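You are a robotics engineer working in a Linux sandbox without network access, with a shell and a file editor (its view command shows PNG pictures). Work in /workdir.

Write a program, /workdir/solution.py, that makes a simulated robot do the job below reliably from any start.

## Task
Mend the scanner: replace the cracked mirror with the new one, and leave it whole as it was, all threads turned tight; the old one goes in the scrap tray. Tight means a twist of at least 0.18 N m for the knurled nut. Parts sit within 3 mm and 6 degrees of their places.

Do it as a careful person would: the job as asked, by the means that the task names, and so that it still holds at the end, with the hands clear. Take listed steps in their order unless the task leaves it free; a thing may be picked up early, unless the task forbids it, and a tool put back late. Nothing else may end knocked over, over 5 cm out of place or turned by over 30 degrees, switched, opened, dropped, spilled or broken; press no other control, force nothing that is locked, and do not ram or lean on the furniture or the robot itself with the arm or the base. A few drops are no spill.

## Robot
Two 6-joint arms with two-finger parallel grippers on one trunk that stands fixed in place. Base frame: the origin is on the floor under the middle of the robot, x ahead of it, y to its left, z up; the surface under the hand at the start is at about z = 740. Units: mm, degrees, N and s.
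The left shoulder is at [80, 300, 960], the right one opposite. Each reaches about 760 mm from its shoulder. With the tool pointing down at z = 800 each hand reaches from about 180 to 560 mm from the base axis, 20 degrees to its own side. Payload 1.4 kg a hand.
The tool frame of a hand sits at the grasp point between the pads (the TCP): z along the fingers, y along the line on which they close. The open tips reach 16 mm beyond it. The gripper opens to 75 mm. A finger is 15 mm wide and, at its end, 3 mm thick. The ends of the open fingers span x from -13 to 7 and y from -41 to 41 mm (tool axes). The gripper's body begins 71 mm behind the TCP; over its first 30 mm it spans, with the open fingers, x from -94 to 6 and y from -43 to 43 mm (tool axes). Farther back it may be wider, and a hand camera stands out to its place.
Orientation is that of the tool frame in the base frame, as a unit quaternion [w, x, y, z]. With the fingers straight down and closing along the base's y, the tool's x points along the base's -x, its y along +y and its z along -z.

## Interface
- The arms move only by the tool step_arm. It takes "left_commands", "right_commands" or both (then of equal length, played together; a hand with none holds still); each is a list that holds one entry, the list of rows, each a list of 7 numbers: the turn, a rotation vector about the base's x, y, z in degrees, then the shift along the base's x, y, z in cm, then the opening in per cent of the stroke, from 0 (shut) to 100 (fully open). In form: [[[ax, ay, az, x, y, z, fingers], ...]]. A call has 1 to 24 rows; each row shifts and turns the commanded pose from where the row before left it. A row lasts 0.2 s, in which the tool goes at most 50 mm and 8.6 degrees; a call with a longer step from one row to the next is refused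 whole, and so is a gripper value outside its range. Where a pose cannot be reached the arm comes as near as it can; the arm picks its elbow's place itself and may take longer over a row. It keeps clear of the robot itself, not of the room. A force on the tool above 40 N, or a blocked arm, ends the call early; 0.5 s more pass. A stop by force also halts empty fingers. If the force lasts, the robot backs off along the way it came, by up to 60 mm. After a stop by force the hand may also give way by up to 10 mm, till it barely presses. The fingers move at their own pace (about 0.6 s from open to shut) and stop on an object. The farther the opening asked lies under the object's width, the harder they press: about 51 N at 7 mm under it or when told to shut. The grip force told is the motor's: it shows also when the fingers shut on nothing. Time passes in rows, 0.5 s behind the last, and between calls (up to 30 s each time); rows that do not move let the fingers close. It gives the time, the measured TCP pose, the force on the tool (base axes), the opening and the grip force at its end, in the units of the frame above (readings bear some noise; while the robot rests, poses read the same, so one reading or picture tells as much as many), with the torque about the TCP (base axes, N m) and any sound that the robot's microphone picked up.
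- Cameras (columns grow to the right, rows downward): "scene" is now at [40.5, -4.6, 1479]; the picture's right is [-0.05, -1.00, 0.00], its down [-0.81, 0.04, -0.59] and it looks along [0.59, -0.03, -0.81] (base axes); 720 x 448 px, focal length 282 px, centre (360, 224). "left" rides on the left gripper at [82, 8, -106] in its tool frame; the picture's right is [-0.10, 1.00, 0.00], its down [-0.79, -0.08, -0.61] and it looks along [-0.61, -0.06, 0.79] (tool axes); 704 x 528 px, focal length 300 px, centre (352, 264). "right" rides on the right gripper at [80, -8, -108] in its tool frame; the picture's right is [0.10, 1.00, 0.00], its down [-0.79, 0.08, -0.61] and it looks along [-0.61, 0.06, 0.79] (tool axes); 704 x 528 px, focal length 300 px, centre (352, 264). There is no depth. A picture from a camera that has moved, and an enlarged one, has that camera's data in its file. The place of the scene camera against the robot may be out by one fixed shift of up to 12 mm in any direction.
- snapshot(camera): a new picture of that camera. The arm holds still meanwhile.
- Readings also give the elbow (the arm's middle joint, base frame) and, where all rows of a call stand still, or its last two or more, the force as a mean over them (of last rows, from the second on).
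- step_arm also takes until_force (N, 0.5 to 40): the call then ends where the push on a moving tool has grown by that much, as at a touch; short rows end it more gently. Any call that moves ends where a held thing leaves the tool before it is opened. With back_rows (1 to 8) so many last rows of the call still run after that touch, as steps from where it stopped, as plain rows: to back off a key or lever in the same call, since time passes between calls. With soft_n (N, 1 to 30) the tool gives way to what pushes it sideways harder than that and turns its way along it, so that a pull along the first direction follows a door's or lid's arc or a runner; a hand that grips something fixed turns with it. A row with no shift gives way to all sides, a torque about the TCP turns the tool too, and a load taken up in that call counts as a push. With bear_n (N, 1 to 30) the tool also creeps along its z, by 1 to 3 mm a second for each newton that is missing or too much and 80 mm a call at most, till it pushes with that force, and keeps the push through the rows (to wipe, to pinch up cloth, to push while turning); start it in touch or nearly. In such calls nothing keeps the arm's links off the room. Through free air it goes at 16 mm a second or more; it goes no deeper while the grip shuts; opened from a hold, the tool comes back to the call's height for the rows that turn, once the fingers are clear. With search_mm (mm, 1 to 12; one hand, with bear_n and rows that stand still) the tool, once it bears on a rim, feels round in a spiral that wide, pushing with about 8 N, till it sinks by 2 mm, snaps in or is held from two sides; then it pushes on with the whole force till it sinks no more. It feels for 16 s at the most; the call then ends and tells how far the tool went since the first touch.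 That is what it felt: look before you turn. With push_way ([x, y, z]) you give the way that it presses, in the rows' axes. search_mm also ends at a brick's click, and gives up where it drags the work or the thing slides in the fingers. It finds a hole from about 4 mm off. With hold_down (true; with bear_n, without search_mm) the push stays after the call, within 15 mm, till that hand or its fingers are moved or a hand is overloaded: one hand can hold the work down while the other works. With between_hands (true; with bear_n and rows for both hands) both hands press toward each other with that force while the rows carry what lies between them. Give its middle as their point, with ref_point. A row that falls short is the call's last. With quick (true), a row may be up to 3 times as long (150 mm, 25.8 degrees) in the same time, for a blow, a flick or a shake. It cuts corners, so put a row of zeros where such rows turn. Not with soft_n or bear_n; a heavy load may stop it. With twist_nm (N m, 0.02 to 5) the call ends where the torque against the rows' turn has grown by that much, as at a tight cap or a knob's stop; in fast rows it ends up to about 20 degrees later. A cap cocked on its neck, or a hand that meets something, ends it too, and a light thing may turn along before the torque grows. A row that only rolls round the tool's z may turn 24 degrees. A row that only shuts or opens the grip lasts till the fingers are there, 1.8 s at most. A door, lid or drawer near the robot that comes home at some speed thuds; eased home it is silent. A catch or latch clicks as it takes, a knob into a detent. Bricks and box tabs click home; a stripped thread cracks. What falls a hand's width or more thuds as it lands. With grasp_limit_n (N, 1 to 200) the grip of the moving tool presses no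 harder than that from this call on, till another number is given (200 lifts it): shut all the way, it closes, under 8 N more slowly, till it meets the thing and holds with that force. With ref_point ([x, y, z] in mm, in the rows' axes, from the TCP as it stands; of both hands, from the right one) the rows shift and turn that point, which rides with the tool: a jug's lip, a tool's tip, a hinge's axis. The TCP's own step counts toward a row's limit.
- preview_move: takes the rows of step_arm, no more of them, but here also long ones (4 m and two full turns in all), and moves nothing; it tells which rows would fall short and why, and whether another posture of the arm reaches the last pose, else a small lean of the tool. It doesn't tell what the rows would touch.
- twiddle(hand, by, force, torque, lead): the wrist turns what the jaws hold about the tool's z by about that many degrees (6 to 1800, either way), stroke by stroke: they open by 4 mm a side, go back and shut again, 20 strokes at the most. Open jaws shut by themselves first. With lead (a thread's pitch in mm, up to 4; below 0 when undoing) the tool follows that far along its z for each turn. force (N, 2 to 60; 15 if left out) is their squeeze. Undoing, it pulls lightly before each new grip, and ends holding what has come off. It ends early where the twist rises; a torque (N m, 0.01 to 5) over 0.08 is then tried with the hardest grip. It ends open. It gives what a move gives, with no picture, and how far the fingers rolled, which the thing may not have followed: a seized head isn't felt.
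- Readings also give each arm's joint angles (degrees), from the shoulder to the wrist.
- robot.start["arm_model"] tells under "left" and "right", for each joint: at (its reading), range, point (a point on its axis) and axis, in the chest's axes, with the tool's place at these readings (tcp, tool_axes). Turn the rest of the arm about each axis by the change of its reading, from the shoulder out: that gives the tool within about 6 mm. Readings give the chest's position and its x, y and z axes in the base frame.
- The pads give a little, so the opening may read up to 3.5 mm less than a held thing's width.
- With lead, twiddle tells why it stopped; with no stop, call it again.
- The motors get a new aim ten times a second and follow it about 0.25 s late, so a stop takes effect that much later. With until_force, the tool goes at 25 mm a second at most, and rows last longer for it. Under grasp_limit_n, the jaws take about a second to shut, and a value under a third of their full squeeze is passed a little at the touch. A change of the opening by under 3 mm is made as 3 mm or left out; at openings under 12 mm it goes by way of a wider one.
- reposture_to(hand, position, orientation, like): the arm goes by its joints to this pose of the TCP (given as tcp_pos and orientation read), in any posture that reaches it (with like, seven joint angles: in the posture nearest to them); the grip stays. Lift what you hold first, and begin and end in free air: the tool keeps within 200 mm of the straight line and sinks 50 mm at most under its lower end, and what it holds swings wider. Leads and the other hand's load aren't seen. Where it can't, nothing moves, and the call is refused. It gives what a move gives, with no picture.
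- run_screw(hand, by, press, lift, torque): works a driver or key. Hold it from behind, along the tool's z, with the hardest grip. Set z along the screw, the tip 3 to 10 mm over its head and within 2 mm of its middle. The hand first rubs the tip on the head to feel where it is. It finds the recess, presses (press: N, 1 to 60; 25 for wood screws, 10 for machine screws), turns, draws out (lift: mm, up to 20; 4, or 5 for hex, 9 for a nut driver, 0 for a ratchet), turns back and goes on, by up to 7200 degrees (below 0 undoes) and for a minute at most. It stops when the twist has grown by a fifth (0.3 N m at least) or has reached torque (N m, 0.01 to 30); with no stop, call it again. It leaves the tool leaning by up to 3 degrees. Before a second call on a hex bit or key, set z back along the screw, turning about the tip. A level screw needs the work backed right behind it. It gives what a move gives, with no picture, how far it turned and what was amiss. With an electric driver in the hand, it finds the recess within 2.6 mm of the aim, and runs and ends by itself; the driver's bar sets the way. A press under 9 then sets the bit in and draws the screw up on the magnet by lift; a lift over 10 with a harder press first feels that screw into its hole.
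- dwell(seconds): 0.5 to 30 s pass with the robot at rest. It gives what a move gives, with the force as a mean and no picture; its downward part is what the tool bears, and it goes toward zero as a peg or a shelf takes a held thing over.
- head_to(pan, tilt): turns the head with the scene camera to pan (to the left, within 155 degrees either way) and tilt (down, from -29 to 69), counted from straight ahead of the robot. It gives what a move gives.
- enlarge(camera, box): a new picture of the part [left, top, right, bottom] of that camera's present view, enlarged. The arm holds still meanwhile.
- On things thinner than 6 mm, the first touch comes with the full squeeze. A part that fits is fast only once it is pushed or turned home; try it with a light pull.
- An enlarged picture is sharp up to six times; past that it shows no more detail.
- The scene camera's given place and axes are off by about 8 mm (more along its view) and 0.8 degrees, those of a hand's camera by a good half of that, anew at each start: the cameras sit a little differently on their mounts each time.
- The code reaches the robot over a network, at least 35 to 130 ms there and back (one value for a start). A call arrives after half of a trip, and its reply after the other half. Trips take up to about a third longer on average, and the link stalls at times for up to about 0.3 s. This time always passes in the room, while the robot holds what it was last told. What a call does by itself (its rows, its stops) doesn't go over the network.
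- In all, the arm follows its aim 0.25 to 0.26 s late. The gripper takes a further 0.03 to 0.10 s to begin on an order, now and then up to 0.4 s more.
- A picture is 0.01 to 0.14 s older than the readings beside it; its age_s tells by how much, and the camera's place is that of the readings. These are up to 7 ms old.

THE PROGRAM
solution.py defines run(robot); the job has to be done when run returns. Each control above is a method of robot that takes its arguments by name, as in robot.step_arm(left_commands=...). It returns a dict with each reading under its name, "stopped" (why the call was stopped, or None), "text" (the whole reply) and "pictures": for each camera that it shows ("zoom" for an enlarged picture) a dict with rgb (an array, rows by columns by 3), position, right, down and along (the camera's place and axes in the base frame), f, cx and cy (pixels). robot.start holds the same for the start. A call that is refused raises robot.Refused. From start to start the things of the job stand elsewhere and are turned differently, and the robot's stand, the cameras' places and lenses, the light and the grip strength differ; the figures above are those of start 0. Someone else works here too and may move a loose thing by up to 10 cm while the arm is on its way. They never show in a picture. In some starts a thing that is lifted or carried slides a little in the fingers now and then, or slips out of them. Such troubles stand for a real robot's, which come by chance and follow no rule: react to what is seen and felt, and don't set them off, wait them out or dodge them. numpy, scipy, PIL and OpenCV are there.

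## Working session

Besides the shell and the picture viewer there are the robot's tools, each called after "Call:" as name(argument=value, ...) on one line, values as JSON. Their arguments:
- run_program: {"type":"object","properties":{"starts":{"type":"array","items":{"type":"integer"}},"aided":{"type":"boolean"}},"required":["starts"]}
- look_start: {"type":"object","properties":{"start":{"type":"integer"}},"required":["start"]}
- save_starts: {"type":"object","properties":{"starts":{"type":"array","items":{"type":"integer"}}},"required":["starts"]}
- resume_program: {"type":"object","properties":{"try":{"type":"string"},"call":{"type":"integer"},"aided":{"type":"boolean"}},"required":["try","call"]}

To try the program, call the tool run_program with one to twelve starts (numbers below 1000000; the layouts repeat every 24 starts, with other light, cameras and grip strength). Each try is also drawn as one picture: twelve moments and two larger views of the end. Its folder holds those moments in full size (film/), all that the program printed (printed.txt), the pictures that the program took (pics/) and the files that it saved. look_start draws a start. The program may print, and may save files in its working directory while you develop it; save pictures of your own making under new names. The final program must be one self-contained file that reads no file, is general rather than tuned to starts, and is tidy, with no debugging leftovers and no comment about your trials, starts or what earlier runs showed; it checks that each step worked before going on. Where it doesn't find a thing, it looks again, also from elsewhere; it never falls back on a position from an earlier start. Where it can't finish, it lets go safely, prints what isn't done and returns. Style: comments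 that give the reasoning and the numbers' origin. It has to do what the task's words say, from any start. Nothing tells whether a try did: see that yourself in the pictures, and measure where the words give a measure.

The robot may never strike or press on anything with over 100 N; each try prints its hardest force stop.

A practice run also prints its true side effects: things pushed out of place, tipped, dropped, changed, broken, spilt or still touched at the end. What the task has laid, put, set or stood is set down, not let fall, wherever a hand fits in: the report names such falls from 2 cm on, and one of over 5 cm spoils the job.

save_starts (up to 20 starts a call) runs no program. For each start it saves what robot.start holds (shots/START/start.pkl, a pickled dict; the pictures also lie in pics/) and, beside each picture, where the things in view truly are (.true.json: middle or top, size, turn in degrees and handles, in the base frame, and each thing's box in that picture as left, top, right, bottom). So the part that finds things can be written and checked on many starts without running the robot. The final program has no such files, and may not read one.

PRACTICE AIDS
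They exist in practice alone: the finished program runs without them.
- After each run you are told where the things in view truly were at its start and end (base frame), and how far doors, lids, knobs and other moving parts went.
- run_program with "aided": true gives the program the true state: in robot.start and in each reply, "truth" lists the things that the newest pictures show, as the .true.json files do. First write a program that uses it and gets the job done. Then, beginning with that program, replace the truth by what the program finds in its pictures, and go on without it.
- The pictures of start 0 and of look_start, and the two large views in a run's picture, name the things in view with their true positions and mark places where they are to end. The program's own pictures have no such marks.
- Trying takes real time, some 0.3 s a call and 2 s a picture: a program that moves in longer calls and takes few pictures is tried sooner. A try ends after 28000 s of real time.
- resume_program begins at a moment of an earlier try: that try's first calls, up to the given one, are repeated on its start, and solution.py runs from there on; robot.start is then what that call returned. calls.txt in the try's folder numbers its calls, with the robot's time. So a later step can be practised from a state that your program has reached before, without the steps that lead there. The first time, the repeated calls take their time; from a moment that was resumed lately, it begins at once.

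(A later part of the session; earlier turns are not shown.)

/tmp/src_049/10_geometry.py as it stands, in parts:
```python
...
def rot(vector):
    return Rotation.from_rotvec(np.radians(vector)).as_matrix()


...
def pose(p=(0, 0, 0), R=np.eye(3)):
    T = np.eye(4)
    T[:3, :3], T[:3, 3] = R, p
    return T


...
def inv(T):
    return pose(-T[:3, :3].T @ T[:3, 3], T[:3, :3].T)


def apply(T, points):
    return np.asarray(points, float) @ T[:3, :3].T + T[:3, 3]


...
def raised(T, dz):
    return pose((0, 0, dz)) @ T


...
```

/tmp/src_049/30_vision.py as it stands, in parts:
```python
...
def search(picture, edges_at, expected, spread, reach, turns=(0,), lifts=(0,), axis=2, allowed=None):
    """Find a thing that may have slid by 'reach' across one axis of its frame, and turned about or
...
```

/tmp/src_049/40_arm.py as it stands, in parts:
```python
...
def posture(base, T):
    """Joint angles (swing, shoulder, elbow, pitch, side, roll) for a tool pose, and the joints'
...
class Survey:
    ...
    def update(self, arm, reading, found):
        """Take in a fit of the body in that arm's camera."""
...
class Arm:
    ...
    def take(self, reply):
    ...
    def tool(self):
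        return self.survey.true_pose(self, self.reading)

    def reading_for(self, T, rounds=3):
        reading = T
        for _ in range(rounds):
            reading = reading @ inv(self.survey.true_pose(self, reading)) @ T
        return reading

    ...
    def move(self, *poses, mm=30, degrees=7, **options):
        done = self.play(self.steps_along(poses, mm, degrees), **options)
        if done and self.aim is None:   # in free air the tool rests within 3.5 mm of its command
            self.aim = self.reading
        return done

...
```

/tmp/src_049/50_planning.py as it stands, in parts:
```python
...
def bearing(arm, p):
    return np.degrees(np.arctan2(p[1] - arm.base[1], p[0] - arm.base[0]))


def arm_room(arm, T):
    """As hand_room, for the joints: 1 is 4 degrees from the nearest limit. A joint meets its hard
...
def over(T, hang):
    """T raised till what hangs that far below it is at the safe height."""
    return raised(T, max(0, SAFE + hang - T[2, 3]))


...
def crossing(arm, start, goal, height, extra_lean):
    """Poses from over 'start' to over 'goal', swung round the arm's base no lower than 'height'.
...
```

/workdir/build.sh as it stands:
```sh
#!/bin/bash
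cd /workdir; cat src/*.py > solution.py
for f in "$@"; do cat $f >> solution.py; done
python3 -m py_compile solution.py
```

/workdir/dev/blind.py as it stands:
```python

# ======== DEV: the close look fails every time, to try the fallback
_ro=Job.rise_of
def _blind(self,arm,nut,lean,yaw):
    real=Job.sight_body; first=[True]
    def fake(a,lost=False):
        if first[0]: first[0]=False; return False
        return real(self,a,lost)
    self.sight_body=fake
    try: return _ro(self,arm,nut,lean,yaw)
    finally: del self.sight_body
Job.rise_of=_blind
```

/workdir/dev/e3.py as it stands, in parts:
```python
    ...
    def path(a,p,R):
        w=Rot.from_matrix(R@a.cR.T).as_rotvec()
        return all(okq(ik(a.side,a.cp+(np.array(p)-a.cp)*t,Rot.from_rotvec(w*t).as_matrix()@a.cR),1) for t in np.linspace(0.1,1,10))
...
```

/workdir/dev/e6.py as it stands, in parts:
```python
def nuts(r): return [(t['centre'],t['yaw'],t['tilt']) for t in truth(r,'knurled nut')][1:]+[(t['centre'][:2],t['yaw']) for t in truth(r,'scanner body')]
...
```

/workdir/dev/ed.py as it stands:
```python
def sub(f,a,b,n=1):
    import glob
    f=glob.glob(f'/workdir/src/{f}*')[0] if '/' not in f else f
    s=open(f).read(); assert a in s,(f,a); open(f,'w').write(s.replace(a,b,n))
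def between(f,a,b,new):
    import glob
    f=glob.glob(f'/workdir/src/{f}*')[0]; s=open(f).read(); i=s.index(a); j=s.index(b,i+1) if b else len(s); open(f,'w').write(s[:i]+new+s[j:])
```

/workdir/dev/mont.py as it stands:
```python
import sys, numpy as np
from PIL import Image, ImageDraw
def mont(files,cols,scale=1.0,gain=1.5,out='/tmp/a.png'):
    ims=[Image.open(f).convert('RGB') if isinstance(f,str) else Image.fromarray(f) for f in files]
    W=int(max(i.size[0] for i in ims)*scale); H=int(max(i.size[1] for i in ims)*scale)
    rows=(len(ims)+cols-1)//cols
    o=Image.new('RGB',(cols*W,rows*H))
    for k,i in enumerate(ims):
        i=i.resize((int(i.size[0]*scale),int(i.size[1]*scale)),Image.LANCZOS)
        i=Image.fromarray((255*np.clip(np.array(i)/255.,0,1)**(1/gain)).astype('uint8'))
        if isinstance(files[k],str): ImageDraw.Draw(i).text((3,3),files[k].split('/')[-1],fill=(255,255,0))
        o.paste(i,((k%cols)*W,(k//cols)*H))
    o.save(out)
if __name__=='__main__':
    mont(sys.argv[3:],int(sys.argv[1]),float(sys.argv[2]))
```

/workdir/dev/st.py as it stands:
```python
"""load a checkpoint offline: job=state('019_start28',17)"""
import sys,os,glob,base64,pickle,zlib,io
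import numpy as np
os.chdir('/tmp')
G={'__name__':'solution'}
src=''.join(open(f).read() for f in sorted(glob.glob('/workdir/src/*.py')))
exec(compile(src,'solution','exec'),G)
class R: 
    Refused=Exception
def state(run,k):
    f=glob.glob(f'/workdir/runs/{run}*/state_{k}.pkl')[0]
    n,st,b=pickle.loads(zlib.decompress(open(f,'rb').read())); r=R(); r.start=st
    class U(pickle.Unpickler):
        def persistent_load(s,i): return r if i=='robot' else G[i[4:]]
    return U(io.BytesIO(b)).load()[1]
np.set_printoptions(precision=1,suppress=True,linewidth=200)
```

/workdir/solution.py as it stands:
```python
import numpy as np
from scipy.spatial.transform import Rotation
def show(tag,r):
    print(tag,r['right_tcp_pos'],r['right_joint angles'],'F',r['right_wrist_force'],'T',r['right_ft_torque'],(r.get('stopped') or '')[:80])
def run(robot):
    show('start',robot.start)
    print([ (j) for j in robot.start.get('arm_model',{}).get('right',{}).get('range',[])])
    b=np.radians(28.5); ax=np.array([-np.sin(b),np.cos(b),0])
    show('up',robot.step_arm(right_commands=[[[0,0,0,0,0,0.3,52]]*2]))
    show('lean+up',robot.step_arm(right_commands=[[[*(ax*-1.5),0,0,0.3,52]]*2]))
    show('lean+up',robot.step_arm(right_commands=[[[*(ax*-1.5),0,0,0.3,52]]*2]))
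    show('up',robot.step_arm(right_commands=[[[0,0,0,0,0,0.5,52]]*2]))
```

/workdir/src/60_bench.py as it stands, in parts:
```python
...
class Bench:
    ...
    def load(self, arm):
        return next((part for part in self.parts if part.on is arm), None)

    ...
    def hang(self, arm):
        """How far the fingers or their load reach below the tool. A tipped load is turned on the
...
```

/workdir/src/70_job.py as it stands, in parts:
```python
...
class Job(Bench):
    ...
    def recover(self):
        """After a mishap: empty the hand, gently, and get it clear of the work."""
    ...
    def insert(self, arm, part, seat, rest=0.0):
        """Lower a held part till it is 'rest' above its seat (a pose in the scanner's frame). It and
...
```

Call:
resume_program(try="051_start213", call=71)

```text
start 213: the program ran to its end; ended at 159 s after 4 calls; force stops 3, the hardest at 40 N; side effects: none; picture: runs/052_start213/film.png
truly, at the start (base frame, mm): scanner body middle [527.0, -145.0, 800.0], turned -118.0 degrees; mirror middle [382.0, -282.0, 764.0], turned 35.0 degrees; light shield middle [527.0, -145.0, 795.0], turned -118.0 degrees; scanner window middle [527.0, -145.0, 812.0], turned -118.0 degrees; laser head middle [527.0, -145.0, 854.0], turned -118.0 degrees; knurled nut middle [552.0, -99.0, 854.0], turned -118.0 degrees; knurled nut middle [503.0, -190.0, 854.0], turned -118.0 degrees; cracked mirror middle [527.0, -145.0, 810.0], turned -118.0 degrees; scan scrap top [402.0, 37.0, 744.0], turned -120.0 degrees; scrap tray middle [402.0, 37.0, 755.0], turned -120.0 degrees
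truly, at the end (base frame, mm): scanner body middle [527.0, -144.0, 800.0], turned -118.0 degrees; mirror middle [382.0, -282.0, 764.0], turned 35.0 degrees; light shield middle [527.0, -144.0, 795.0], turned -118.0 degrees; scanner window middle [527.0, -144.0, 812.0], turned -118.0 degrees; laser head middle [527.0, -144.0, 854.0], turned -118.0 degrees; knurled nut middle [552.0, -98.0, 855.0], turned 80.0 degrees; knurled nut middle [502.0, -190.0, 854.0], turned -118.0 degrees; cracked mirror middle [527.0, -144.0, 810.0], turned -118.0 degrees; scan scrap top [402.0, 37.0, 744.0], turned -120.0 degrees; leaflet middle [786.0, -213.0, 873.0], turned -95.0 degrees; scrap tray middle [402.0, 37.0, 755.0], turned -120.0 degrees; magnifying glass middle [780.0, 240.0, 749.0], turned -85.0 degrees
start [557.7, -76.7, 904.3] [28.6, 63.0, 0.0, 26.8, 76.4, 118.4, 72.0] F [-7.4, -4.3, -1.7] T [0.11, -0.24, -0.01] 
[[-148.0, 173.0], [-88.0, 118.0], [0.0, 0.0], [2.0, 175.0], [-88.0, 88.0], [2.0, 178.0], [-118.0, 118.0]]
up [571.3, -70.6, 900.2] [28.5, 64.8, 0.0, 24.7, 73.9, 118.5, 72.0] F [-22.1, -12.6, -11.7] T [0.05, -0.04, -0.01] stopped in row 2 (right hand): the force on the tool passed its limit at 40 N (t
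lean+up [570.4, -70.9, 901.4] [28.5, 64.6, 0.0, 24.8, 74.1, 118.5, 72.0] F [0.7, 0.0, 0.3] T [0.01, 0.0, 0.03] stopped in row 2 (right hand): the force on the tool passed its limit at 40 N (t
lean+up [568.2, -72.9, 903.9] [28.5, 57.2, 0.0, 38.9, 65.5, 118.4, 71.9] F [9.4, 5.9, 0.3] T [-0.07, 0.01, -0.07] 
up [572.0, -70.5, 920.9] [28.5, 57.1, 0.0, 35.8, 66.9, 118.5, 71.9] F [-1.1, -0.9, 1.7] T [0.02, 0.0, -0.01]
```

```bash
cd /workdir && python3 - <<'E'
import sys; sys.path.insert(0,'dev')
from ed import sub
sub('50','''def way_room(arm, part, G):''','''def eased(arm, T):
    """T, or where that is near a limit of the arm, T leant about the fingertips: each degree brings the
    wrist 3 mm nearer. With the elbow almost straight, its friction alone reads as 40 N and stops any move."""
    across, tips = rot([0, 0, bearing(arm, T[:3, 3])])[:, 1], pose(apply(T, PINCH))
    leant = (tips @ pose(R=rot(across * -degrees)) @ inv(tips) @ T for degrees in (2, 4, 6, 8))
    return T if arm_room(arm, T) > 1 else max([T, *leant], key=lambda P: min(arm_room(arm, P), 1.5))


def way_room(arm, part, G):''')
sub('60','''        if poses[0][2, 3] - arm.tool[2, 3] > 5:
            self.go(arm, poses[0], mm=20)
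        self.go(arm, *poses[1:], over(goal, self.hang(arm)), mm=35, degrees=8)
''','''        poses = [eased(arm, T) for T in poses + [over(goal, self.hang(arm))]]
        if poses[0][2, 3] - arm.tool[2, 3] > 5:
            self.go(arm, poses[0], mm=20)
        self.go(arm, *poses[1:], mm=35, degrees=8)
''')
sub('70','''        self.go(arm, over(arm.tool, 18), mm=8)''','''        self.go(arm, eased(arm, over(arm.tool, 18)), mm=8)''')
sub('70','''return self.go(arm, raised(arm.tool, 24), mm=10)''','''return self.go(arm, eased(arm, raised(arm.tool, 24)), mm=10)''',2)
E
grep -n "^def rot\|^def pose\|^def tool_pose\|^def lean_of\|^def yaw_of" -A7 src/10_geometry.py | head -60; cat dev/mkres.py
```

```text
33:def rot(vector):
34-    return Rotation.from_rotvec(np.radians(vector)).as_matrix()
35-
36-
37:def rotvec(T):
38-    return np.degrees(Rotation.from_matrix(T[:3, :3]).as_rotvec())
39-
40-
41:def pose(p=(0, 0, 0), R=np.eye(3)):
42-    T = np.eye(4)
43-    T[:3, :3], T[:3, 3] = R, p
44-    return T
45-
46-
47-def upright(x, y, z, yaw=0.0):
48-    return pose((x, y, z), rot([0, 0, yaw]))
--
82:def yaw_of(T):
83-    """Turn about the vertical, read off the y axis, which a lean of the hand leaves level."""
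84-    return np.degrees(np.arctan2(-T[0, 1], T[1, 1]))
85-
86-
87-def levelled(T):
88-    return upright(*T[:3, 3], yaw_of(T))
89-
--
95:def tool_pose(p, yaw, lean):
96-    """Fingers down, then leant about the line on which they close so that they point away from
97-    the camera's side. The pads stay upright, so a leant hand still grips an upright part true."""
98-    return pose(p, rot([0, 0, yaw]) @ rot([0, -lean, 0]) @ np.diag([-1.0, 1.0, -1.0]))
99-
100-
101:def lean_of(T):
102-    return np.degrees(np.arctan2(-T[2, 0], -T[2, 2]))
103-
104-
105-norm = np.linalg.norm
"""python3 dev/mkres.py AHEAD RUN:K RUN:K ... -> dev/res.py (AHEAD = number of steps to run, 0 = all)"""
import sys,base64,zlib,pickle,glob
sys.path.insert(0,'/workdir/dev')
from st import *
S={}
for a in sys.argv[2:]:
    run,k=a.split(':'); f=glob.glob(f'/workdir/runs/{run}*/state_{k}.pkl')[0]; b=open(f,'rb').read(); j=state(run,k)
    S[tuple(float(x) for x in j.arms[0].reading[:3,3]+j.arms[1].reading[:3,3])]=base64.b64encode(b).decode()
    print(f.split('/')[-2],k,'call',pickle.loads(zlib.decompress(b))[0],len(b))
open('/workdir/dev/res.py','w').write(f'\nAHEAD={sys.argv[1]}\nSTATES={S!r}\n')
```

```bash
cd /workdir && python3 - <<'E'
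import sys; sys.path.insert(0,'dev')
from ed import sub
sub('60','''        poses = [eased(arm, T) for T in poses + [over(goal, self.hang(arm))]]
''','')
sub('60','''        self.go(arm, *poses[1:], mm=35, degrees=8)''','''        self.go(arm, *poses[1:], eased(arm, over(goal, self.hang(arm))), mm=35, degrees=8)''')
sub('50','''        poses = crossing(arm, arm.tool, goal, height, extra_lean)''','''        poses = [eased(arm, T) for T in crossing(arm, arm.tool, goal, height, extra_lean)]''')
E
cat > /tmp/el2.py <<'E'
import sys,json,glob,time; sys.path.insert(0,'/workdir/dev')
from st import *
globals().update({k:v for k,v in G.items() if not k.startswith('__')})
job=state('051_start213',1); arm=job.arms[0]
for n in (49,63,87):
    d=json.load(open(f'/workdir/runs/051_start213/pics/{n:03d}_zoom.json')); arm.reading=pose(d['position'],np.array([d['right'],d['down'],d['along']]).T)@inv(arm.nominal)
    T=over(arm.tool,18); t=time.time(); E=eased(arm,T); t=time.time()-t
    print(n,round(arm_room(arm,T),2),posture(arm.base,arm.reading_for(T))[0],'->',round(arm_room(arm,E),2),posture(arm.base,arm.reading_for(E))[0],gap(T,E),round(t,3))
E
python3 /tmp/el2.py
python3 dev/mkres.py 2 051_start213:1
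cat > /tmp/stuck.py <<'E'

_restore=restore
def restore(robot,blob):
    k,job=_restore(robot,blob); job.busy.take(robot.start); job.busy.aim=None; job.busy.opening=job.busy.width
    job.survey.x[:3]=[520.5,-137.9,61.8]; job.nuts[0].T=raised(job.nuts[0].seat,1.5); JOB[0]=job
    for i in range(8):
        try: job.recover(); print('free after',i+1,job.busy.reply['right_joint angles']); break
        except Trouble as e: print(str(e)[:90],job.busy.reply['right_joint angles'])
    return k,job
E
./build.sh dev/trace.py dev/res.py /tmp/stuck.py
```

```text
49 2.67 [ 28.3  55.7  38.6  72.2 -27.8  71.5] -> 2.67 [ 28.3  55.7  38.6  72.2 -27.8  71.5] [0. 0. 0. 0. 0. 0.] 0.002
63 0.63 [ 28.5  60.4  30.   77.2 -28.4  72.1] -> 3.04 [ 28.5  55.4  39.8  70.5 -28.6  72.1] [-0.2 -0.1 -0.1  0.8 -1.8 -0. ] 0.008
87 -0.55 [ 28.6  63.   24.8  76.6 -28.5  71.9] -> 2.38 [ 28.7  56.8  36.9  68.6 -28.7  72. ] [-0.2 -0.1 -0.1  0.8 -1.8  0. ] 0.011
051_start213 1 call 33 48900
```

Call:
resume_program(try="051_start213", call=83)

```text
start 213: the program ran to its end; ended at 648 s after 210 calls; force stops 4, the hardest at 40 N; side effects: none; picture: runs/053_start213/film.png
truly, at the start (base frame, mm): scanner body middle [527.0, -145.0, 800.0], turned -118.0 degrees; mirror middle [382.0, -282.0, 764.0], turned 35.0 degrees; light shield middle [527.0, -145.0, 795.0], turned -118.0 degrees; scanner window middle [527.0, -145.0, 812.0], turned -118.0 degrees; laser head middle [527.0, -145.0, 854.0], turned -118.0 degrees; knurled nut middle [552.0, -99.0, 854.0], turned -118.0 degrees; knurled nut middle [503.0, -190.0, 854.0], turned -118.0 degrees; cracked mirror middle [527.0, -145.0, 810.0], turned -118.0 degrees; scan scrap top [402.0, 37.0, 744.0], turned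 -120.0 degrees; scrap tray middle [402.0, 37.0, 755.0], turned -120.0 degrees
truly, at the end (base frame, mm): scanner body middle [527.0, -143.0, 800.0], turned -118.0 degrees; mirror middle [382.0, -282.0, 764.0], turned 35.0 degrees; light shield middle [526.0, -143.0, 795.0], turned -118.0 degrees; scanner window middle [526.0, -143.0, 812.0], turned -118.0 degrees; laser head middle [526.0, -143.0, 854.0], turned -118.0 degrees; knurled nut middle [419.0, -111.0, 747.0], turned 122.0 degrees; knurled nut middle [508.0, -287.0, 747.0], turned -66.0 degrees; cracked mirror middle [526.0, -143.0, 810.0], turned -118.0 degrees; scan scrap top [402.0, 37.0, 744.0], turned -120.0 degrees; leaflet middle [786.0, -213.0, 873.0], turned -95.0 degrees; scrap tray middle [402.0, 37.0, 755.0], turned -120.0 degrees; steel parts dish middle [780.0, -640.0, 761.0], turned -71.0 degrees
free after 1 [30.1, 59.2, 0.0, 33.8, 69.6, 124.0, 71.6]
stopped at step 3
calls 243 t 647.8
```

```bash
cd /workdir && ./build.sh dev/trace.py dev/blind.py
```

```text
(no output)
```

Call:
run_program(starts=[213,193,207,212])

```text
start 213: the program ran to its end; ended at 1513 s after 854 calls; force stops 0; side effects: none; picture: runs/054_start213/film.png
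truly, at the start (base frame, mm): scanner body middle [527.0, -145.0, 800.0], turned -118.0 degrees; mirror middle [382.0, -282.0, 764.0], turned 35.0 degrees; light shield middle [527.0, -145.0, 795.0], turned -118.0 degrees; scanner window middle [527.0, -145.0, 812.0], turned -118.0 degrees; laser head middle [527.0, -145.0, 854.0], turned -118.0 degrees; knurled nut middle [552.0, -99.0, 854.0], turned -118.0 degrees; knurled nut middle [503.0, -190.0, 854.0], turned -118.0 degrees; cracked mirror middle [527.0, -145.0, 810.0], turned -118.0 degrees; scan scrap top [402.0, 37.0, 744.0], turned -120.0 degrees; scrap tray middle [402.0, 37.0, 755.0], turned -120.0 degrees
truly, at the end (base frame, mm): scanner body middle [518.0, -229.0, 806.0], turned -41.0 degrees; mirror middle [519.0, -228.0, 815.0], turned -42.0 degrees; light shield middle [518.0, -230.0, 801.0], turned -36.0 degrees; scanner window middle [520.0, -227.0, 817.0], turned -33.0 degrees; laser head middle [448.0, -392.0, 756.0], turned -144.0 degrees; knurled nut middle [417.0, -112.0, 747.0], turned 127.0 degrees; knurled nut middle [503.0, -289.0, 748.0], turned -58.0 degrees; cracked mirror middle [403.0, 36.0, 768.0], turned -151.0 degrees; scan scrap top [402.0, 38.0, 744.0], turned -120.0 degrees
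While trying to fit the laser head: the right hand was stopped: stopped in row 6 (right hand): the held thing left the tool; the commanded pose is now the measured one.
While trying to fit the laser head: the hand has no room to fit the laser head.
While trying to fit the laser head: the hand has no room to put the laser head down.
While trying to fit the laser head: the scanner isn't seen.
While trying to fit the laser head: the scanner isn't seen.
While trying to fit the laser head: the scanner isn't seen.
While trying to fit the laser head: the scanner isn't seen.
While trying to fit the laser head: the scanner isn't seen.
Not done: fit the laser head; put a nut on and turn it tight; put a nut on and turn it tight.
calls 854 t 1513.0

start 193: the program ran to its end; ended at 1543 s after 884 calls; force stops 0; side effects: none; picture: runs/054_start193/film.png
truly, at the start (base frame, mm): scanner body middle [495.0, -231.0, 800.0], turned -82.0 degrees; mirror middle [653.0, -197.0, 764.0], turned -175.0 degrees; light shield middle [495.0, -231.0, 795.0], turned -82.0 degrees; scanner window middle [495.0, -231.0, 812.0], turned -82.0 degrees; laser head middle [495.0, -231.0, 854.0], turned -82.0 degrees; knurled nut middle [487.0, -179.0, 854.0], turned -82.0 degrees; knurled nut middle [502.0, -282.0, 854.0], turned -82.0 degrees; cracked mirror middle [495.0, -231.0, 810.0], turned -82.0 degrees; scan scrap top [526.0, -19.0, 744.0], turned 65.0 degrees; scrap tray middle [526.0, -19.0, 755.0], turned 65.0 degrees
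truly, at the end (base frame, mm): scanner body middle [495.0, -231.0, 800.0], turned -82.0 degrees; mirror middle [495.0, -231.0, 810.0], turned -82.0 degrees; light shield middle [494.0, -232.0, 795.0], turned -82.0 degrees; scanner window middle [494.0, -231.0, 812.0], turned -83.0 degrees; laser head middle [494.0, -231.0, 854.0], turned -82.0 degrees; knurled nut middle [487.0, -179.0, 854.0], turned -46.0 degrees; knurled nut middle [502.0, -282.0, 854.0], turned -44.0 degrees; cracked mirror middle [529.0, -19.0, 768.0], turned 64.0 degrees; scan scrap top [526.0, -19.0, 744.0], turned 65.0 degrees
A nut is tight: the twist read 0.36 N m.
A nut is tight: the twist read 0.37 N m.
The scanner is mended.
calls 884 t 1543.4

start 207: the program ran to its end; ended at 1663 s after 968 calls; force stops 0; side effects: none; picture: runs/054_start207/film.png
truly, at the start (base frame, mm): scanner body middle [477.0, -151.0, 800.0], turned -146.0 degrees; mirror middle [434.0, -335.0, 764.0], turned 20.0 degrees; light shield middle [477.0, -151.0, 795.0], turned -146.0 degrees; scanner window middle [477.0, -151.0, 812.0], turned -146.0 degrees; laser head middle [477.0, -151.0, 854.0], turned -146.0 degrees; knurled nut middle [520.0, -122.0, 854.0], turned -146.0 degrees; knurled nut middle [433.0, -180.0, 854.0], turned -146.0 degrees; scan scrap top [527.0, 54.0, 744.0], turned -84.0 degrees; scrap tray middle [527.0, 54.0, 755.0], turned -84.0 degrees
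truly, at the end (base frame, mm): scanner body middle [477.0, -149.0, 800.0], turned -149.0 degrees; mirror middle [477.0, -150.0, 810.0], turned -149.0 degrees; light shield middle [476.0, -150.0, 795.0], turned -148.0 degrees; scanner window middle [476.0, -150.0, 812.0], turned -148.0 degrees; laser head middle [477.0, -149.0, 854.0], turned -149.0 degrees; knurled nut middle [522.0, -122.0, 854.0], turned -43.0 degrees; knurled nut middle [433.0, -177.0, 854.0], turned -110.0 degrees; cracked mirror middle [531.0, 60.0, 768.0], turned -134.0 degrees; scan scrap top [527.0, 54.0, 744.0], turned -84.0 degrees
A nut is tight: the twist read 0.41 N m.
A nut is tight: the twist read 0.40 N m.
The scanner is mended.
calls 968 t 1662.5

start 212: the program ran to its end; ended at 1570 s after 948 calls; force stops 0; side effects: none; picture: runs/054_start212/film.png
truly, at the start (base frame, mm): scanner body middle [504.0, -324.0, 800.0], turned -135.0 degrees; mirror middle [689.0, -470.0, 764.0], turned 83.0 degrees; light shield middle [504.0, -324.0, 795.0], turned -135.0 degrees; scanner window middle [504.0, -324.0, 812.0], turned -135.0 degrees; laser head middle [504.0, -324.0, 854.0], turned -135.0 degrees; knurled nut middle [540.0, -287.0, 854.0], turned -135.0 degrees; knurled nut middle [467.0, -361.0, 854.0], turned -135.0 degrees; cracked mirror middle [504.0, -324.0, 810.0], turned -135.0 degrees; scan scrap top [527.0, -99.0, 744.0], turned -91.0 degrees; scrap tray middle [527.0, -99.0, 755.0], turned -91.0 degrees
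truly, at the end (base frame, mm): scanner body middle [504.0, -323.0, 800.0], turned -135.0 degrees; mirror middle [503.0, -323.0, 810.0], turned -136.0 degrees; light shield middle [504.0, -322.0, 795.0], turned -135.0 degrees; scanner window middle [504.0, -323.0, 812.0], turned -136.0 degrees; laser head middle [503.0, -323.0, 854.0], turned -135.0 degrees; knurled nut middle [540.0, -287.0, 854.0], turned 14.0 degrees; knurled nut middle [467.0, -360.0, 854.0], turned -99.0 degrees; cracked mirror middle [529.0, -100.0, 768.0], turned -150.0 degrees; scan scrap top [527.0, -99.0, 744.0], turned -91.0 degrees
While trying to put a nut on and turn it tight: the nut has been moved.
A nut is tight: the twist read 0.38 N m.
A nut is tight: the twist read 0.39 N m.
The scanner is mended.
calls 948 t 1569.8
```

```bash
cd /workdir && ./build.sh && awk '/^=== step 11/{f=1} f' runs/054_start213/trace.txt | cut -c1-200 | head -100
```

```text
=== step 11 fit the laser head call 580 t 1039.6
      fit#122 reach 10 n 190 share 0.96 [-2.3  1.6  2.   0.1  0.2 -0.1] 0.1s
< sight right laser head False  = True [462.7 -434.4 740.3 y24.4 t0.0][]
> plan laser head [513.5 -142.6 838.0 y61.7 t0.0] (0 180) call 584 t 1046.3
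< plan laser head [513.5 -142.6 838.0 y61.7 t0.0] (0 180)  = (right 15 320 [513.5 -142.6 838.0 y61.7 t0.0] True) 
> pick right laser head 15 320 call 584 t 1046.3
      fit#123 reach 10 n 193 share 0.98 [-0.1 -1.  -2.1  0.1  0.2 -0.1] 0.1s
 < sight right laser head  = True [463.0 -435.3 738.2 y24.3 t0.0][]
 < grip 26.5  = None F[-0.5  0.2  1.9] Tz 0.00 w 30.7
 > lift right laser head [459.6 -434.3 765.5 y-15.7 t165.0] call 593 t 1058.9
      fit#124 reach 2 n 138 share 0.97 [-0.1  0.1 -0.2 -0.   0.5 -0. ] 0.0s
      fit#125 reach 12 n 139 share 0.97 [-0.2  0.  -0.2  0.  -0.3  0.2] 0.2s
  < sight_held right laser head  = True F[-0.2  0.1 -2.8] Tz -0.02 w 30.7 part-in-body [-281.9  -93.   -93.3    0.7    0.3  -37.6]
> insert right laser head [0.0 0.0 52.0 y0.0 t0.0] 0.0 call 596 t 1061.6
      ! call 597 t 1063.7 stopped in row 6 (right hand): the held thing left the tool; the commanded pose is now the measured one | 
!!! TROUBLE the right hand was stopped: stopped in row 6 (right hand): the held thing left the tool; the commanded pose is now the measured one
> recover call 597 t 1063.7
 < grip 38  = None F[-0.4  0.1 -1. ] Tz 0.03 w 37.9
=== step 11 fit the laser head call 600 t 1068.5
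> hunt laser head call 600 t 1068.5
 > employ right call 600 t 1068.5
 > uncover laser head [ 462.6 -434.7  740. 120 (0) call 600 t 1068.5
      fit#126 reach 120 n 88 share 0.85 [-0.7  0.6 -0.5  0.3  1.  33. ] 4.0s
      fit#127 reach 120 n 100 share 0.92 [-2.5  0.1  1.  -0.2  1.3 33. ] 4.1s
      fit#128 reach 120 n 90 share 0.87 [-1.   0.1 -0.9  0.4  0.3 33.4] 4.2s
      fit#129 reach 120 n 57 share 0.65 [-11.7   8.6  -4.    5.4   6.1  32.5] 4.2s
      fit#130 reach 120 n 47 share 0.53 [-9.1 -5.7 -3.2 -2.   3.7 30.7] 4.0s
      fit#131 reach 120 n 59 share 0.66 [-9.9  5.1 -8.3  0.9  7.8 31.4] 4.5s
      fit#132 reach 120 n 50 share 0.57 [ -2.4  -9.2  -0.3   0.4  -1.3 -60.6] 6.9s
      fit#133 reach 120 n 39 share 0.42 [ -6.  -14.9   1.2   3.8   6.6 -60.4] 6.7s
      fit#134 reach 120 n 50 share 0.56 [ -1.7  -9.   -3.3  -6.5  -4.6 -69.1] 6.6s
      fit#135 reach 120 n 50 share 0.55 [  3.3  -3.8  -2.    1.7   1.4 -45.8] 6.7s
      fit#136 reach 120 n 41 share 0.40 [-12.6 -24.2   0.4   0.6   7.5 -47.6] 6.6s
      fit#137 reach 120 n 46 share 0.52 [  8.2  -0.6  -1.9  -0.5  -6.1 -44.3] 6.9s
   examine#1 [ 462.6 -434.7  740. ] 120 [460.1 -434.6 741.0 y33.0 t1.3] 305 0.88; [461.6 -434.6 739.1 y33.4 t0.5] 304 0.87; []
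      fit#138 reach 15 n 177 share 0.96 [ 1.1 -0.1 -0.5  0.3  0.7 32.9] 0.5s
      fit#139 reach 15 n 180 share 0.97 [ 0.2 -0.2 -0.1 -0.2  0.6 33. ] 0.5s
      fit#140 reach 15 n 169 share 0.97 [ 1.   0.6 -1.   0.3  0.5 33.3] 0.4s
      fit#141 reach 15 n 80 share 0.54 [ -5.2   6.6 -10.7   9.2   2.5  30.9] 0.4s
      fit#142 reach 15 n 91 share 0.65 [ -5.   -3.7 -12.8  -0.7   4.   31.9] 0.4s
      fit#143 reach 15 n 96 share 0.66 [ 0.4 13.2 -6.6  6.7 -6.4 36.4] 0.4s
      fit#144 reach 15 n 83 share 0.57 [ -6.9  -8.5  -1.2  -1.    7.9 -69. ] 0.6s
      fit#145 reach 15 n 46 share 0.31 [ -1.1 -10.3   0.2   1.5   8.7 -61.2] 0.6s
      fit#146 reach 15 n 89 share 0.61 [  0.9  -8.9  -3.6  -4.6  -7.1 -67.9] 0.6s
      fit#147 reach 15 n 71 share 0.44 [  3.   -7.2   2.6   1.7  -8.6 -41.7] 0.6s
      fit#148 reach 15 n 63 share 0.41 [-16.8   2.3   0.3  -5.2   4.9 122.4] 0.5s
      fit#149 reach 15 n 77 share 0.54 [  7.1  -4.5  -1.8   1.9  -7.5 -43.1] 0.5s
   examine#2 [ 460.1 -434.6  741. ] 15 [461.1 -434.0 740.0 y33.2 t0.6] 618 0.97; [460.3 -434.8 740.9 y33.0 t0.7] 617 0.97; []
 < uncover laser head [ 462.6 -434.7  740. 120 (0)  = True 
> plan laser head [513.5 -142.6 838.0 y61.7 t0.0] (0 180) call 619 t 1124.2
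< plan laser head [513.5 -142.6 838.0 y61.7 t0.0] (0 180)  = (right 15 310 [513.5 -142.6 838.0 y61.7 t0.0] True) 
> pick right laser head 15 310 call 619 t 1124.2
      fit#150 reach 10 n 196 share 0.99 [ 0.1 -1.3 -1.9  0.2  0.2 -0.2] 0.1s
 < sight right laser head  = True [462.0 -435.0 738.0 y33.0 t0.0][]
 < grip 26.5  = None F[ 0.7 -0.3  1.9] Tz -0.01 w 30.7
 > lift right laser head [458.6 -434.0 765.4 y-17.0 t165.0] call 629 t 1145.9
      fit#151 reach 2 n 146 share 0.99 [-0.6  0.  -0.4  0.1  0.7 -0. ] 0.1s
      fit#152 reach 12 n 146 share 0.99 [-0.6  0.  -0.4  0.1  0.7 -0. ] 0.3s
  < sight_held right laser head  = True F[ 0.7 -0.6 -2.6] Tz 0.02 w 30.7 part-in-body [-282.1  -91.9  -93.2    0.8    0.4  -28.7]
> insert right laser head [0.0 0.0 52.0 y0.0 t0.0] 0.0 call 632 t 1148.6
      fit#153 reach 2 n 127 share 0.86 [ 0.2 -0.1 -0.2  0.1  0.2 -0. ] 0.0s
      fit#154 reach 12 n 127 share 0.86 [ 0.2 -0.1 -0.2  0.1  0.2 -0. ] 0.2s
 < sight_held right laser head  = True F[-4.1 -1.2 -1.6] Tz 0.04 w 30.7 part-in-body [ 0.8 -0.4 49.4  0.1 -0.3  0.1]
      fit#155 reach 8 n 146 share 0.97 [-1.  -0.1  0.2  0.   0.2 -0.1] 0.1s
 < sight_body right  = True [ 513.5 -142.6   61.7]
      fit#156 reach 2 n 120 share 0.82 [-0.  0.  0. -0.  0. -0.] 0.0s
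      fit#157 reach 12 n 121 share 0.82 [-0.1  0.   0.1  0.  -0.4  0.1] 0.2s
 < sight_held right laser head  = True F[ 4.7  1.9 -0.2] Tz -0.04 w 30.7 part-in-body [-0.4  0.5 32.7  0.5 -0.1  0.1]
      fit#158 reach 8 n 130 share 0.95 [-0.4 -0.7  0.8  0.2  0.  -0. ] 0.1s
 < sight_body right  = True [ 513.5 -142.7   61.7]
 < sink 27.2 5  = None F[0.1 0.3 6.8] Tz 0.02 w 30.7 part-in-body [ 1.7 -0.9 20.2 -0.2 -0.4  0.3]
 < sink 20.2 9  = None F[ 0.5  0.5 10.6] Tz 0.00 w 30.7 part-in-body [ 1.5 -1.2 19.5 -0.3 -0.4  0.3]
      ! call 649 t 1187.6  | the right tool went since the first touch: [-2.4, -1.8, -5.4]
 < feel_in  = None F[-1.9 -0.9  7.5] Tz -0.04 w 30.7 part-in-body [ 1.1  2.1 14.   0.3 -0.   0.4]
 < sink 14.0 9  = None F[-4.1 -3.7 10.9] Tz -0.03 w 30.7 part-in-body [ 0.1  3.2 11.5  0.5  0.5  0.2]
      ! call 651 t 1207.4  | the right tool went since the first touch: [0.1, -0.2, -2.0]
 < feel_in  = None F[-4.3 -3.3  8. ] Tz 0.08 w 30.7 part-in-body [-0.6  3.6 11.1  1.6  2.2  0.4]
 < sink 11.3 9  = None F[ 1.3 -2.4 10.5] Tz 0.07 w 30.7 part-in-body [-0.6  3.3 10.3  1.3  2.   0.6]
      fit#159 reach 2 n 42 share 0.29 [-1.  -0.7  2.5  0.1 -0.6 -0.7] 0.0s
      fit#160 reach 12 n 111 share 0.77 [ -1.2   0.1   1.7   1.  -15.9  -3.1] 0.2s
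 < sight_held right laser head  = True F[ 5.3  0.5 -7. ] Tz 0.04 w 30.7 part-in-body [  6.6  -2.   22.4 -10.8 -10.8  -3.3]
      fit#161 reach 8 n 122 share 0.97 [ 5.6  0.8  4.  -0.7  1.4  1. ] 0.1s
 < sight_body right  = True [ 515.5 -132.1   63. ]
!!! TROUBLE the hand has no room to fit the laser head
> recover call 656 t 1213.3
 > park right laser head call 657 t 1215.1
  > set_down right laser head [435.0 -389.9 740.6 y68.2 t0.7] call 657 t 1215.1
      fit#162 reach 2 n 68 share 0.53 [ 3.2  0.4 -1.1  0.4 -1.8 -1.5] 0.1s
      fit#163 reach 12 n 113 share 0.81 [ -1.6  -0.2  -1.1   0.1 -21.   -1.4] 0.2s
   < sight_held right laser head  = True F[ 0.5 -0.1 -0.7] Tz -0.01 w 30.5 part-in-body [-254.5  -57.    74.1  -16.1  -18.5    3.7]
!!! TROUBLE the hand has no room to put the laser head down
> recover call 662 t 1221.1
 > park right laser head call 663 t 1222.8
  > set_down right laser head [434.9 -390.0 740.5 y126.8 t0.6] call 663 t 1222.8
      fit#164 reach 2 n 112 share 0.90 [-0.   0.1 -0.  -0.  -0.3  0.1] 0.1s
      fit#165 reach 12 n 113 share 0.91 [-0.1  0.1  0.  -0.1 -0.6  0.1] 0.3s
   < sight_held right laser head  = True F[ 3.9  0.1 -0.3] Tz -0.04 w 30.5 part-in-body [-258.5  -48.5   72.2    0.8   -2.8   63.6]
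   < sink 10 4  = None F[-4.6 -0.8  7.1] Tz 0.24 w 30.5 part-in-body [-259.2  -47.9  -99.4    0.9   -2.2   63.6]
   > release right laser head table [440.4 -384.8 738.6 y126.6 t0.0] call 670 t 1234.8
    < grip 44.0  = None F[-1.3  0.4  8.7] Tz 0.40 w 44.2
```

View /workdir/runs/054_start213/film.png

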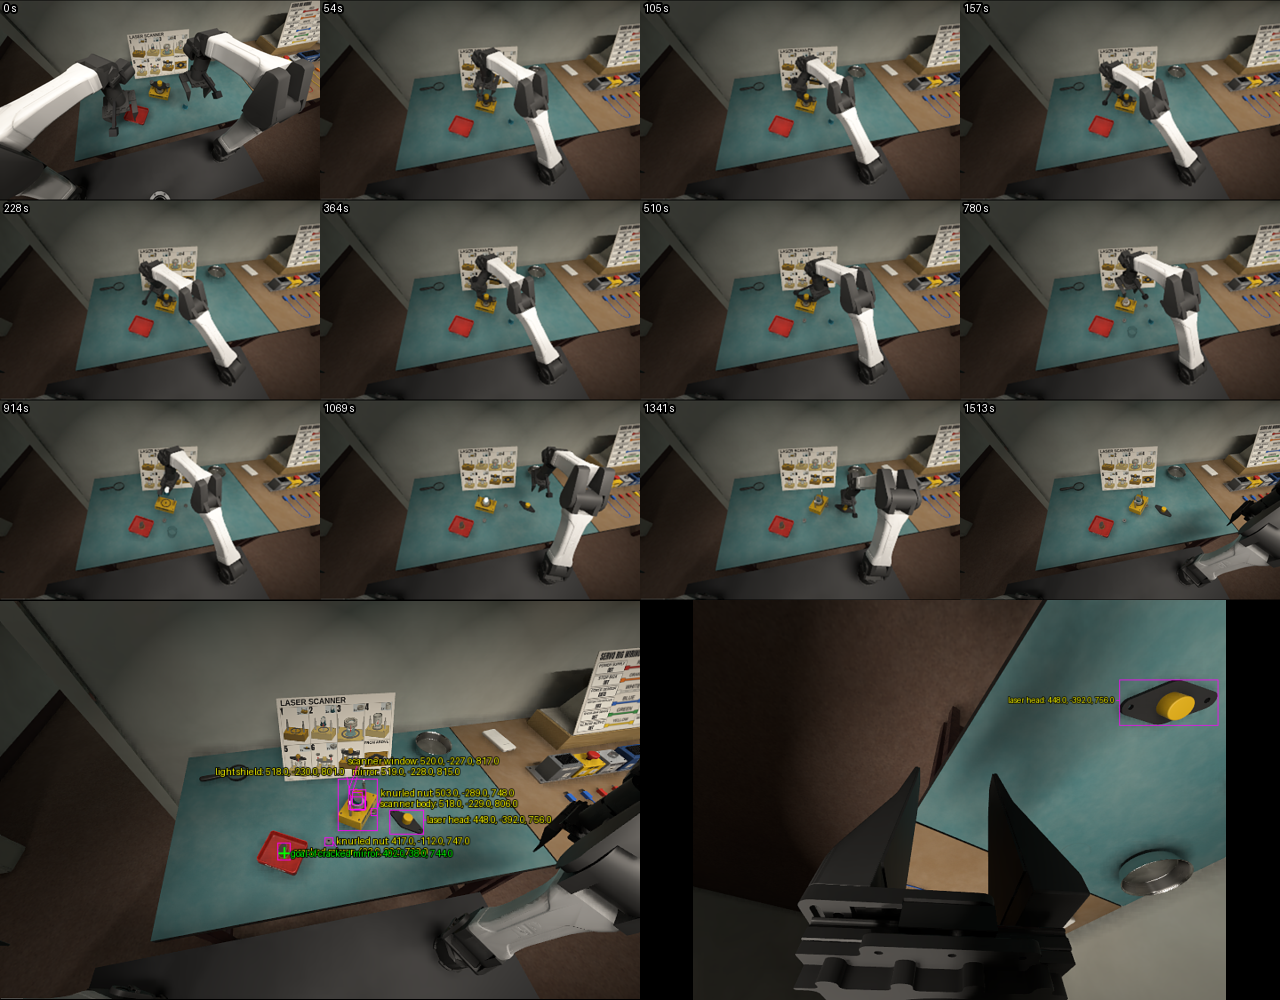

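```bash
cd /workdir && P=runs/054_start213; python3 dev/mont.py 3 0.6 $P/fit_0155.jpg $P/fit_0157.jpg $P/fit_0158.jpg $P/fit_0160.jpg $P/fit_0161.jpg $P/fit_0163.jpg; python3 - <<'E'
import glob,re,collections
# how insertions went, per part, in all traced runs
res=collections.defaultdict(list)
for f in sorted(glob.glob('/workdir/runs/04[078]_start*/trace.txt')+glob.glob('/workdir/runs/05[014]_start*/trace.txt')):
    cur=None
    for l in open(f):
        m=re.match(r'> insert \w+ (.*?) \[',l)
        if m: cur=[m[1],f.split('/')[3],[]]; res[m[1]].append(cur)
        elif l.startswith('>') or 'release' in l: cur=None
        elif cur:
            m=re.search(r'< (sink|feel_in).*part-in-body \[(.*)\]',l)
            if m: cur[2].append((m[1][0],[float(x) for x in m[2].split()]))
for k,v in res.items():
    print(k,len(v),collections.Counter(len(c[2]) for c in v))
    for c in v:
        if len(c[2])>2: print('   ',c[1],' '.join('%s(%.1f %.1f %.1f)'%(a,*b[:3]) for a,b in c[2][:7]))
E
```

```text
new mirror 57 Counter({1: 54, 0: 3})
light shield 54 Counter({1: 54})
window 54 Counter({1: 50, 4: 2, 2: 1, 6: 1})
    040_start123 s(-0.3 0.7 16.0) s(-0.1 0.5 14.9) f(0.2 0.9 0.2) s(-0.0 0.7 -1.1)
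    040_start128 s(0.1 -0.0 16.1) s(-0.3 0.3 15.3) f(2.8 -0.2 4.3) s(3.0 -0.5 2.7) f(3.3 -1.1 3.7) s(0.2 -0.7 -2.2)
    048_start161 s(0.3 1.1 4.5) s(0.3 0.3 3.5) f(1.5 -0.7 3.3) s(3.0 -0.9 0.4)
laser head 62 Counter({1: 36, 4: 10, 0: 7, 2: 3, 6: 3, 9: 2, 10: 1})
    040_start126 s(0.4 -0.2 4.8) s(0.3 -0.2 4.3) f(-0.4 -0.8 -0.2) s(-0.9 -1.3 -1.0)
    040_start127 s(-0.2 -1.1 4.0) s(-0.3 -0.6 3.7) f(-0.3 0.5 1.2) s(-0.3 0.5 1.1)
    040_start130 s(0.1 0.1 5.3) s(0.0 0.2 5.1) f(0.1 -1.1 4.5) s(0.2 -0.9 4.2) f(0.1 0.3 -0.1) s(1.1 -0.3 21.7) s(1.2 -0.2 21.3)
    047_start138 s(-0.6 -0.1 4.6) s(-0.8 -0.2 4.3) f(0.0 -0.5 -0.7) s(-0.0 -0.2 -1.8)
    047_start141 s(1.3 -0.4 20.1) s(1.1 -0.9 19.6) f(0.3 -3.7 20.0) s(0.3 -3.6 19.2) f(0.4 -4.3 19.4) s(0.8 -1.0 20.0) s(0.9 -1.1 19.4)
    047_start151 s(-0.3 -0.2 4.4) s(-0.3 -0.2 3.8) f(-0.7 3.2 1.4) s(-0.5 3.1 1.2)
    047_start152 s(-0.3 -0.4 4.2) s(-0.4 -0.4 3.7) f(0.3 1.1 1.7) s(0.7 0.3 1.5)
    047_start154 s(0.6 0.2 22.2) s(0.5 -0.0 21.6) f(1.0 -3.4 21.5) s(1.1 -3.4 21.3) f(0.3 -0.5 0.1) s(-0.7 -0.2 0.1)
    048_start156 s(1.3 -0.1 4.3) s(0.3 -1.1 2.0) f(-0.1 -1.9 -0.5) s(0.1 -1.7 -0.8)
    048_start161 s(0.9 -0.0 5.2) s(0.6 -0.3 4.1) f(0.2 -0.2 -0.1) s(0.3 -0.2 -0.4)
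    048_start163 s(0.1 -2.1 18.7) s(1.6 -5.3 12.5) f(2.4 -4.1 2.9) s(2.3 -3.3 0.8)
    048_start164 s(0.3 -0.1 4.1) s(0.1 -0.1 3.4) f(-0.4 -0.7 0.9) s(-0.6 -1.0 0.5)
    048_start166 s(-0.1 -0.7 21.8) s(-0.2 -0.7 21.5) f(2.4 -2.5 19.1) s(2.2 -2.6 18.9) f(0.3 -2.2 5.7) s(0.3 -2.1 -0.2)
    050_start183 s(0.5 -0.8 5.2) s(0.2 -1.1 4.3) f(0.3 -2.3 3.9) s(0.4 -2.2 3.8) f(0.5 -2.7 3.5) s(0.7 -2.1 3.2) s(-0.9 -0.8 2.4)
    050_start189 s(0.0 0.2 3.7) s(-0.1 -0.1 3.3) f(-1.7 -1.5 1.2) s(-2.0 -1.5 -0.0)
    054_start213 s(1.7 -0.9 20.2) s(1.5 -1.2 19.5) f(1.1 2.1 14.0) s(0.1 3.2 11.5) f(-0.6 3.6 11.1) s(-0.6 3.3 10.3)
nut 108 Counter({1: 99, 4: 3, 6: 3, 0: 2, 2: 1})
    047_start138 s(-0.7 1.1 12.6) s(-1.2 1.6 11.8) f(0.4 -0.6 4.4) s(0.6 -0.3 3.6)
    047_start141 s(0.1 -0.1 14.4) s(0.8 -0.3 13.8) f(-0.2 -1.7 14.5) s(0.7 -1.9 13.3) f(0.6 -2.0 14.2) s(0.8 -0.6 3.7)
    047_start152 s(0.7 0.9 11.9) s(0.7 1.0 11.4) f(1.2 0.3 11.5) s(1.1 0.5 11.1) f(0.6 0.5 11.3) s(0.6 -1.1 4.0)
    048_start161 s(-0.5 0.3 13.2) s(-0.1 0.3 13.0) f(0.3 -2.6 5.9) s(-0.2 -2.5 4.7)
    050_start176 s(1.3 -0.3 7.2) s(1.4 -0.2 7.0) f(0.5 -0.2 5.5) s(0.5 -0.1 5.1)
    050_start187 s(-0.6 -0.2 11.1) s(0.2 0.5 10.6) f(-0.6 -0.7 10.3) s(-0.5 -0.9 10.0) f(0.6 -2.8 3.5) s(0.3 -2.7 2.4)
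```

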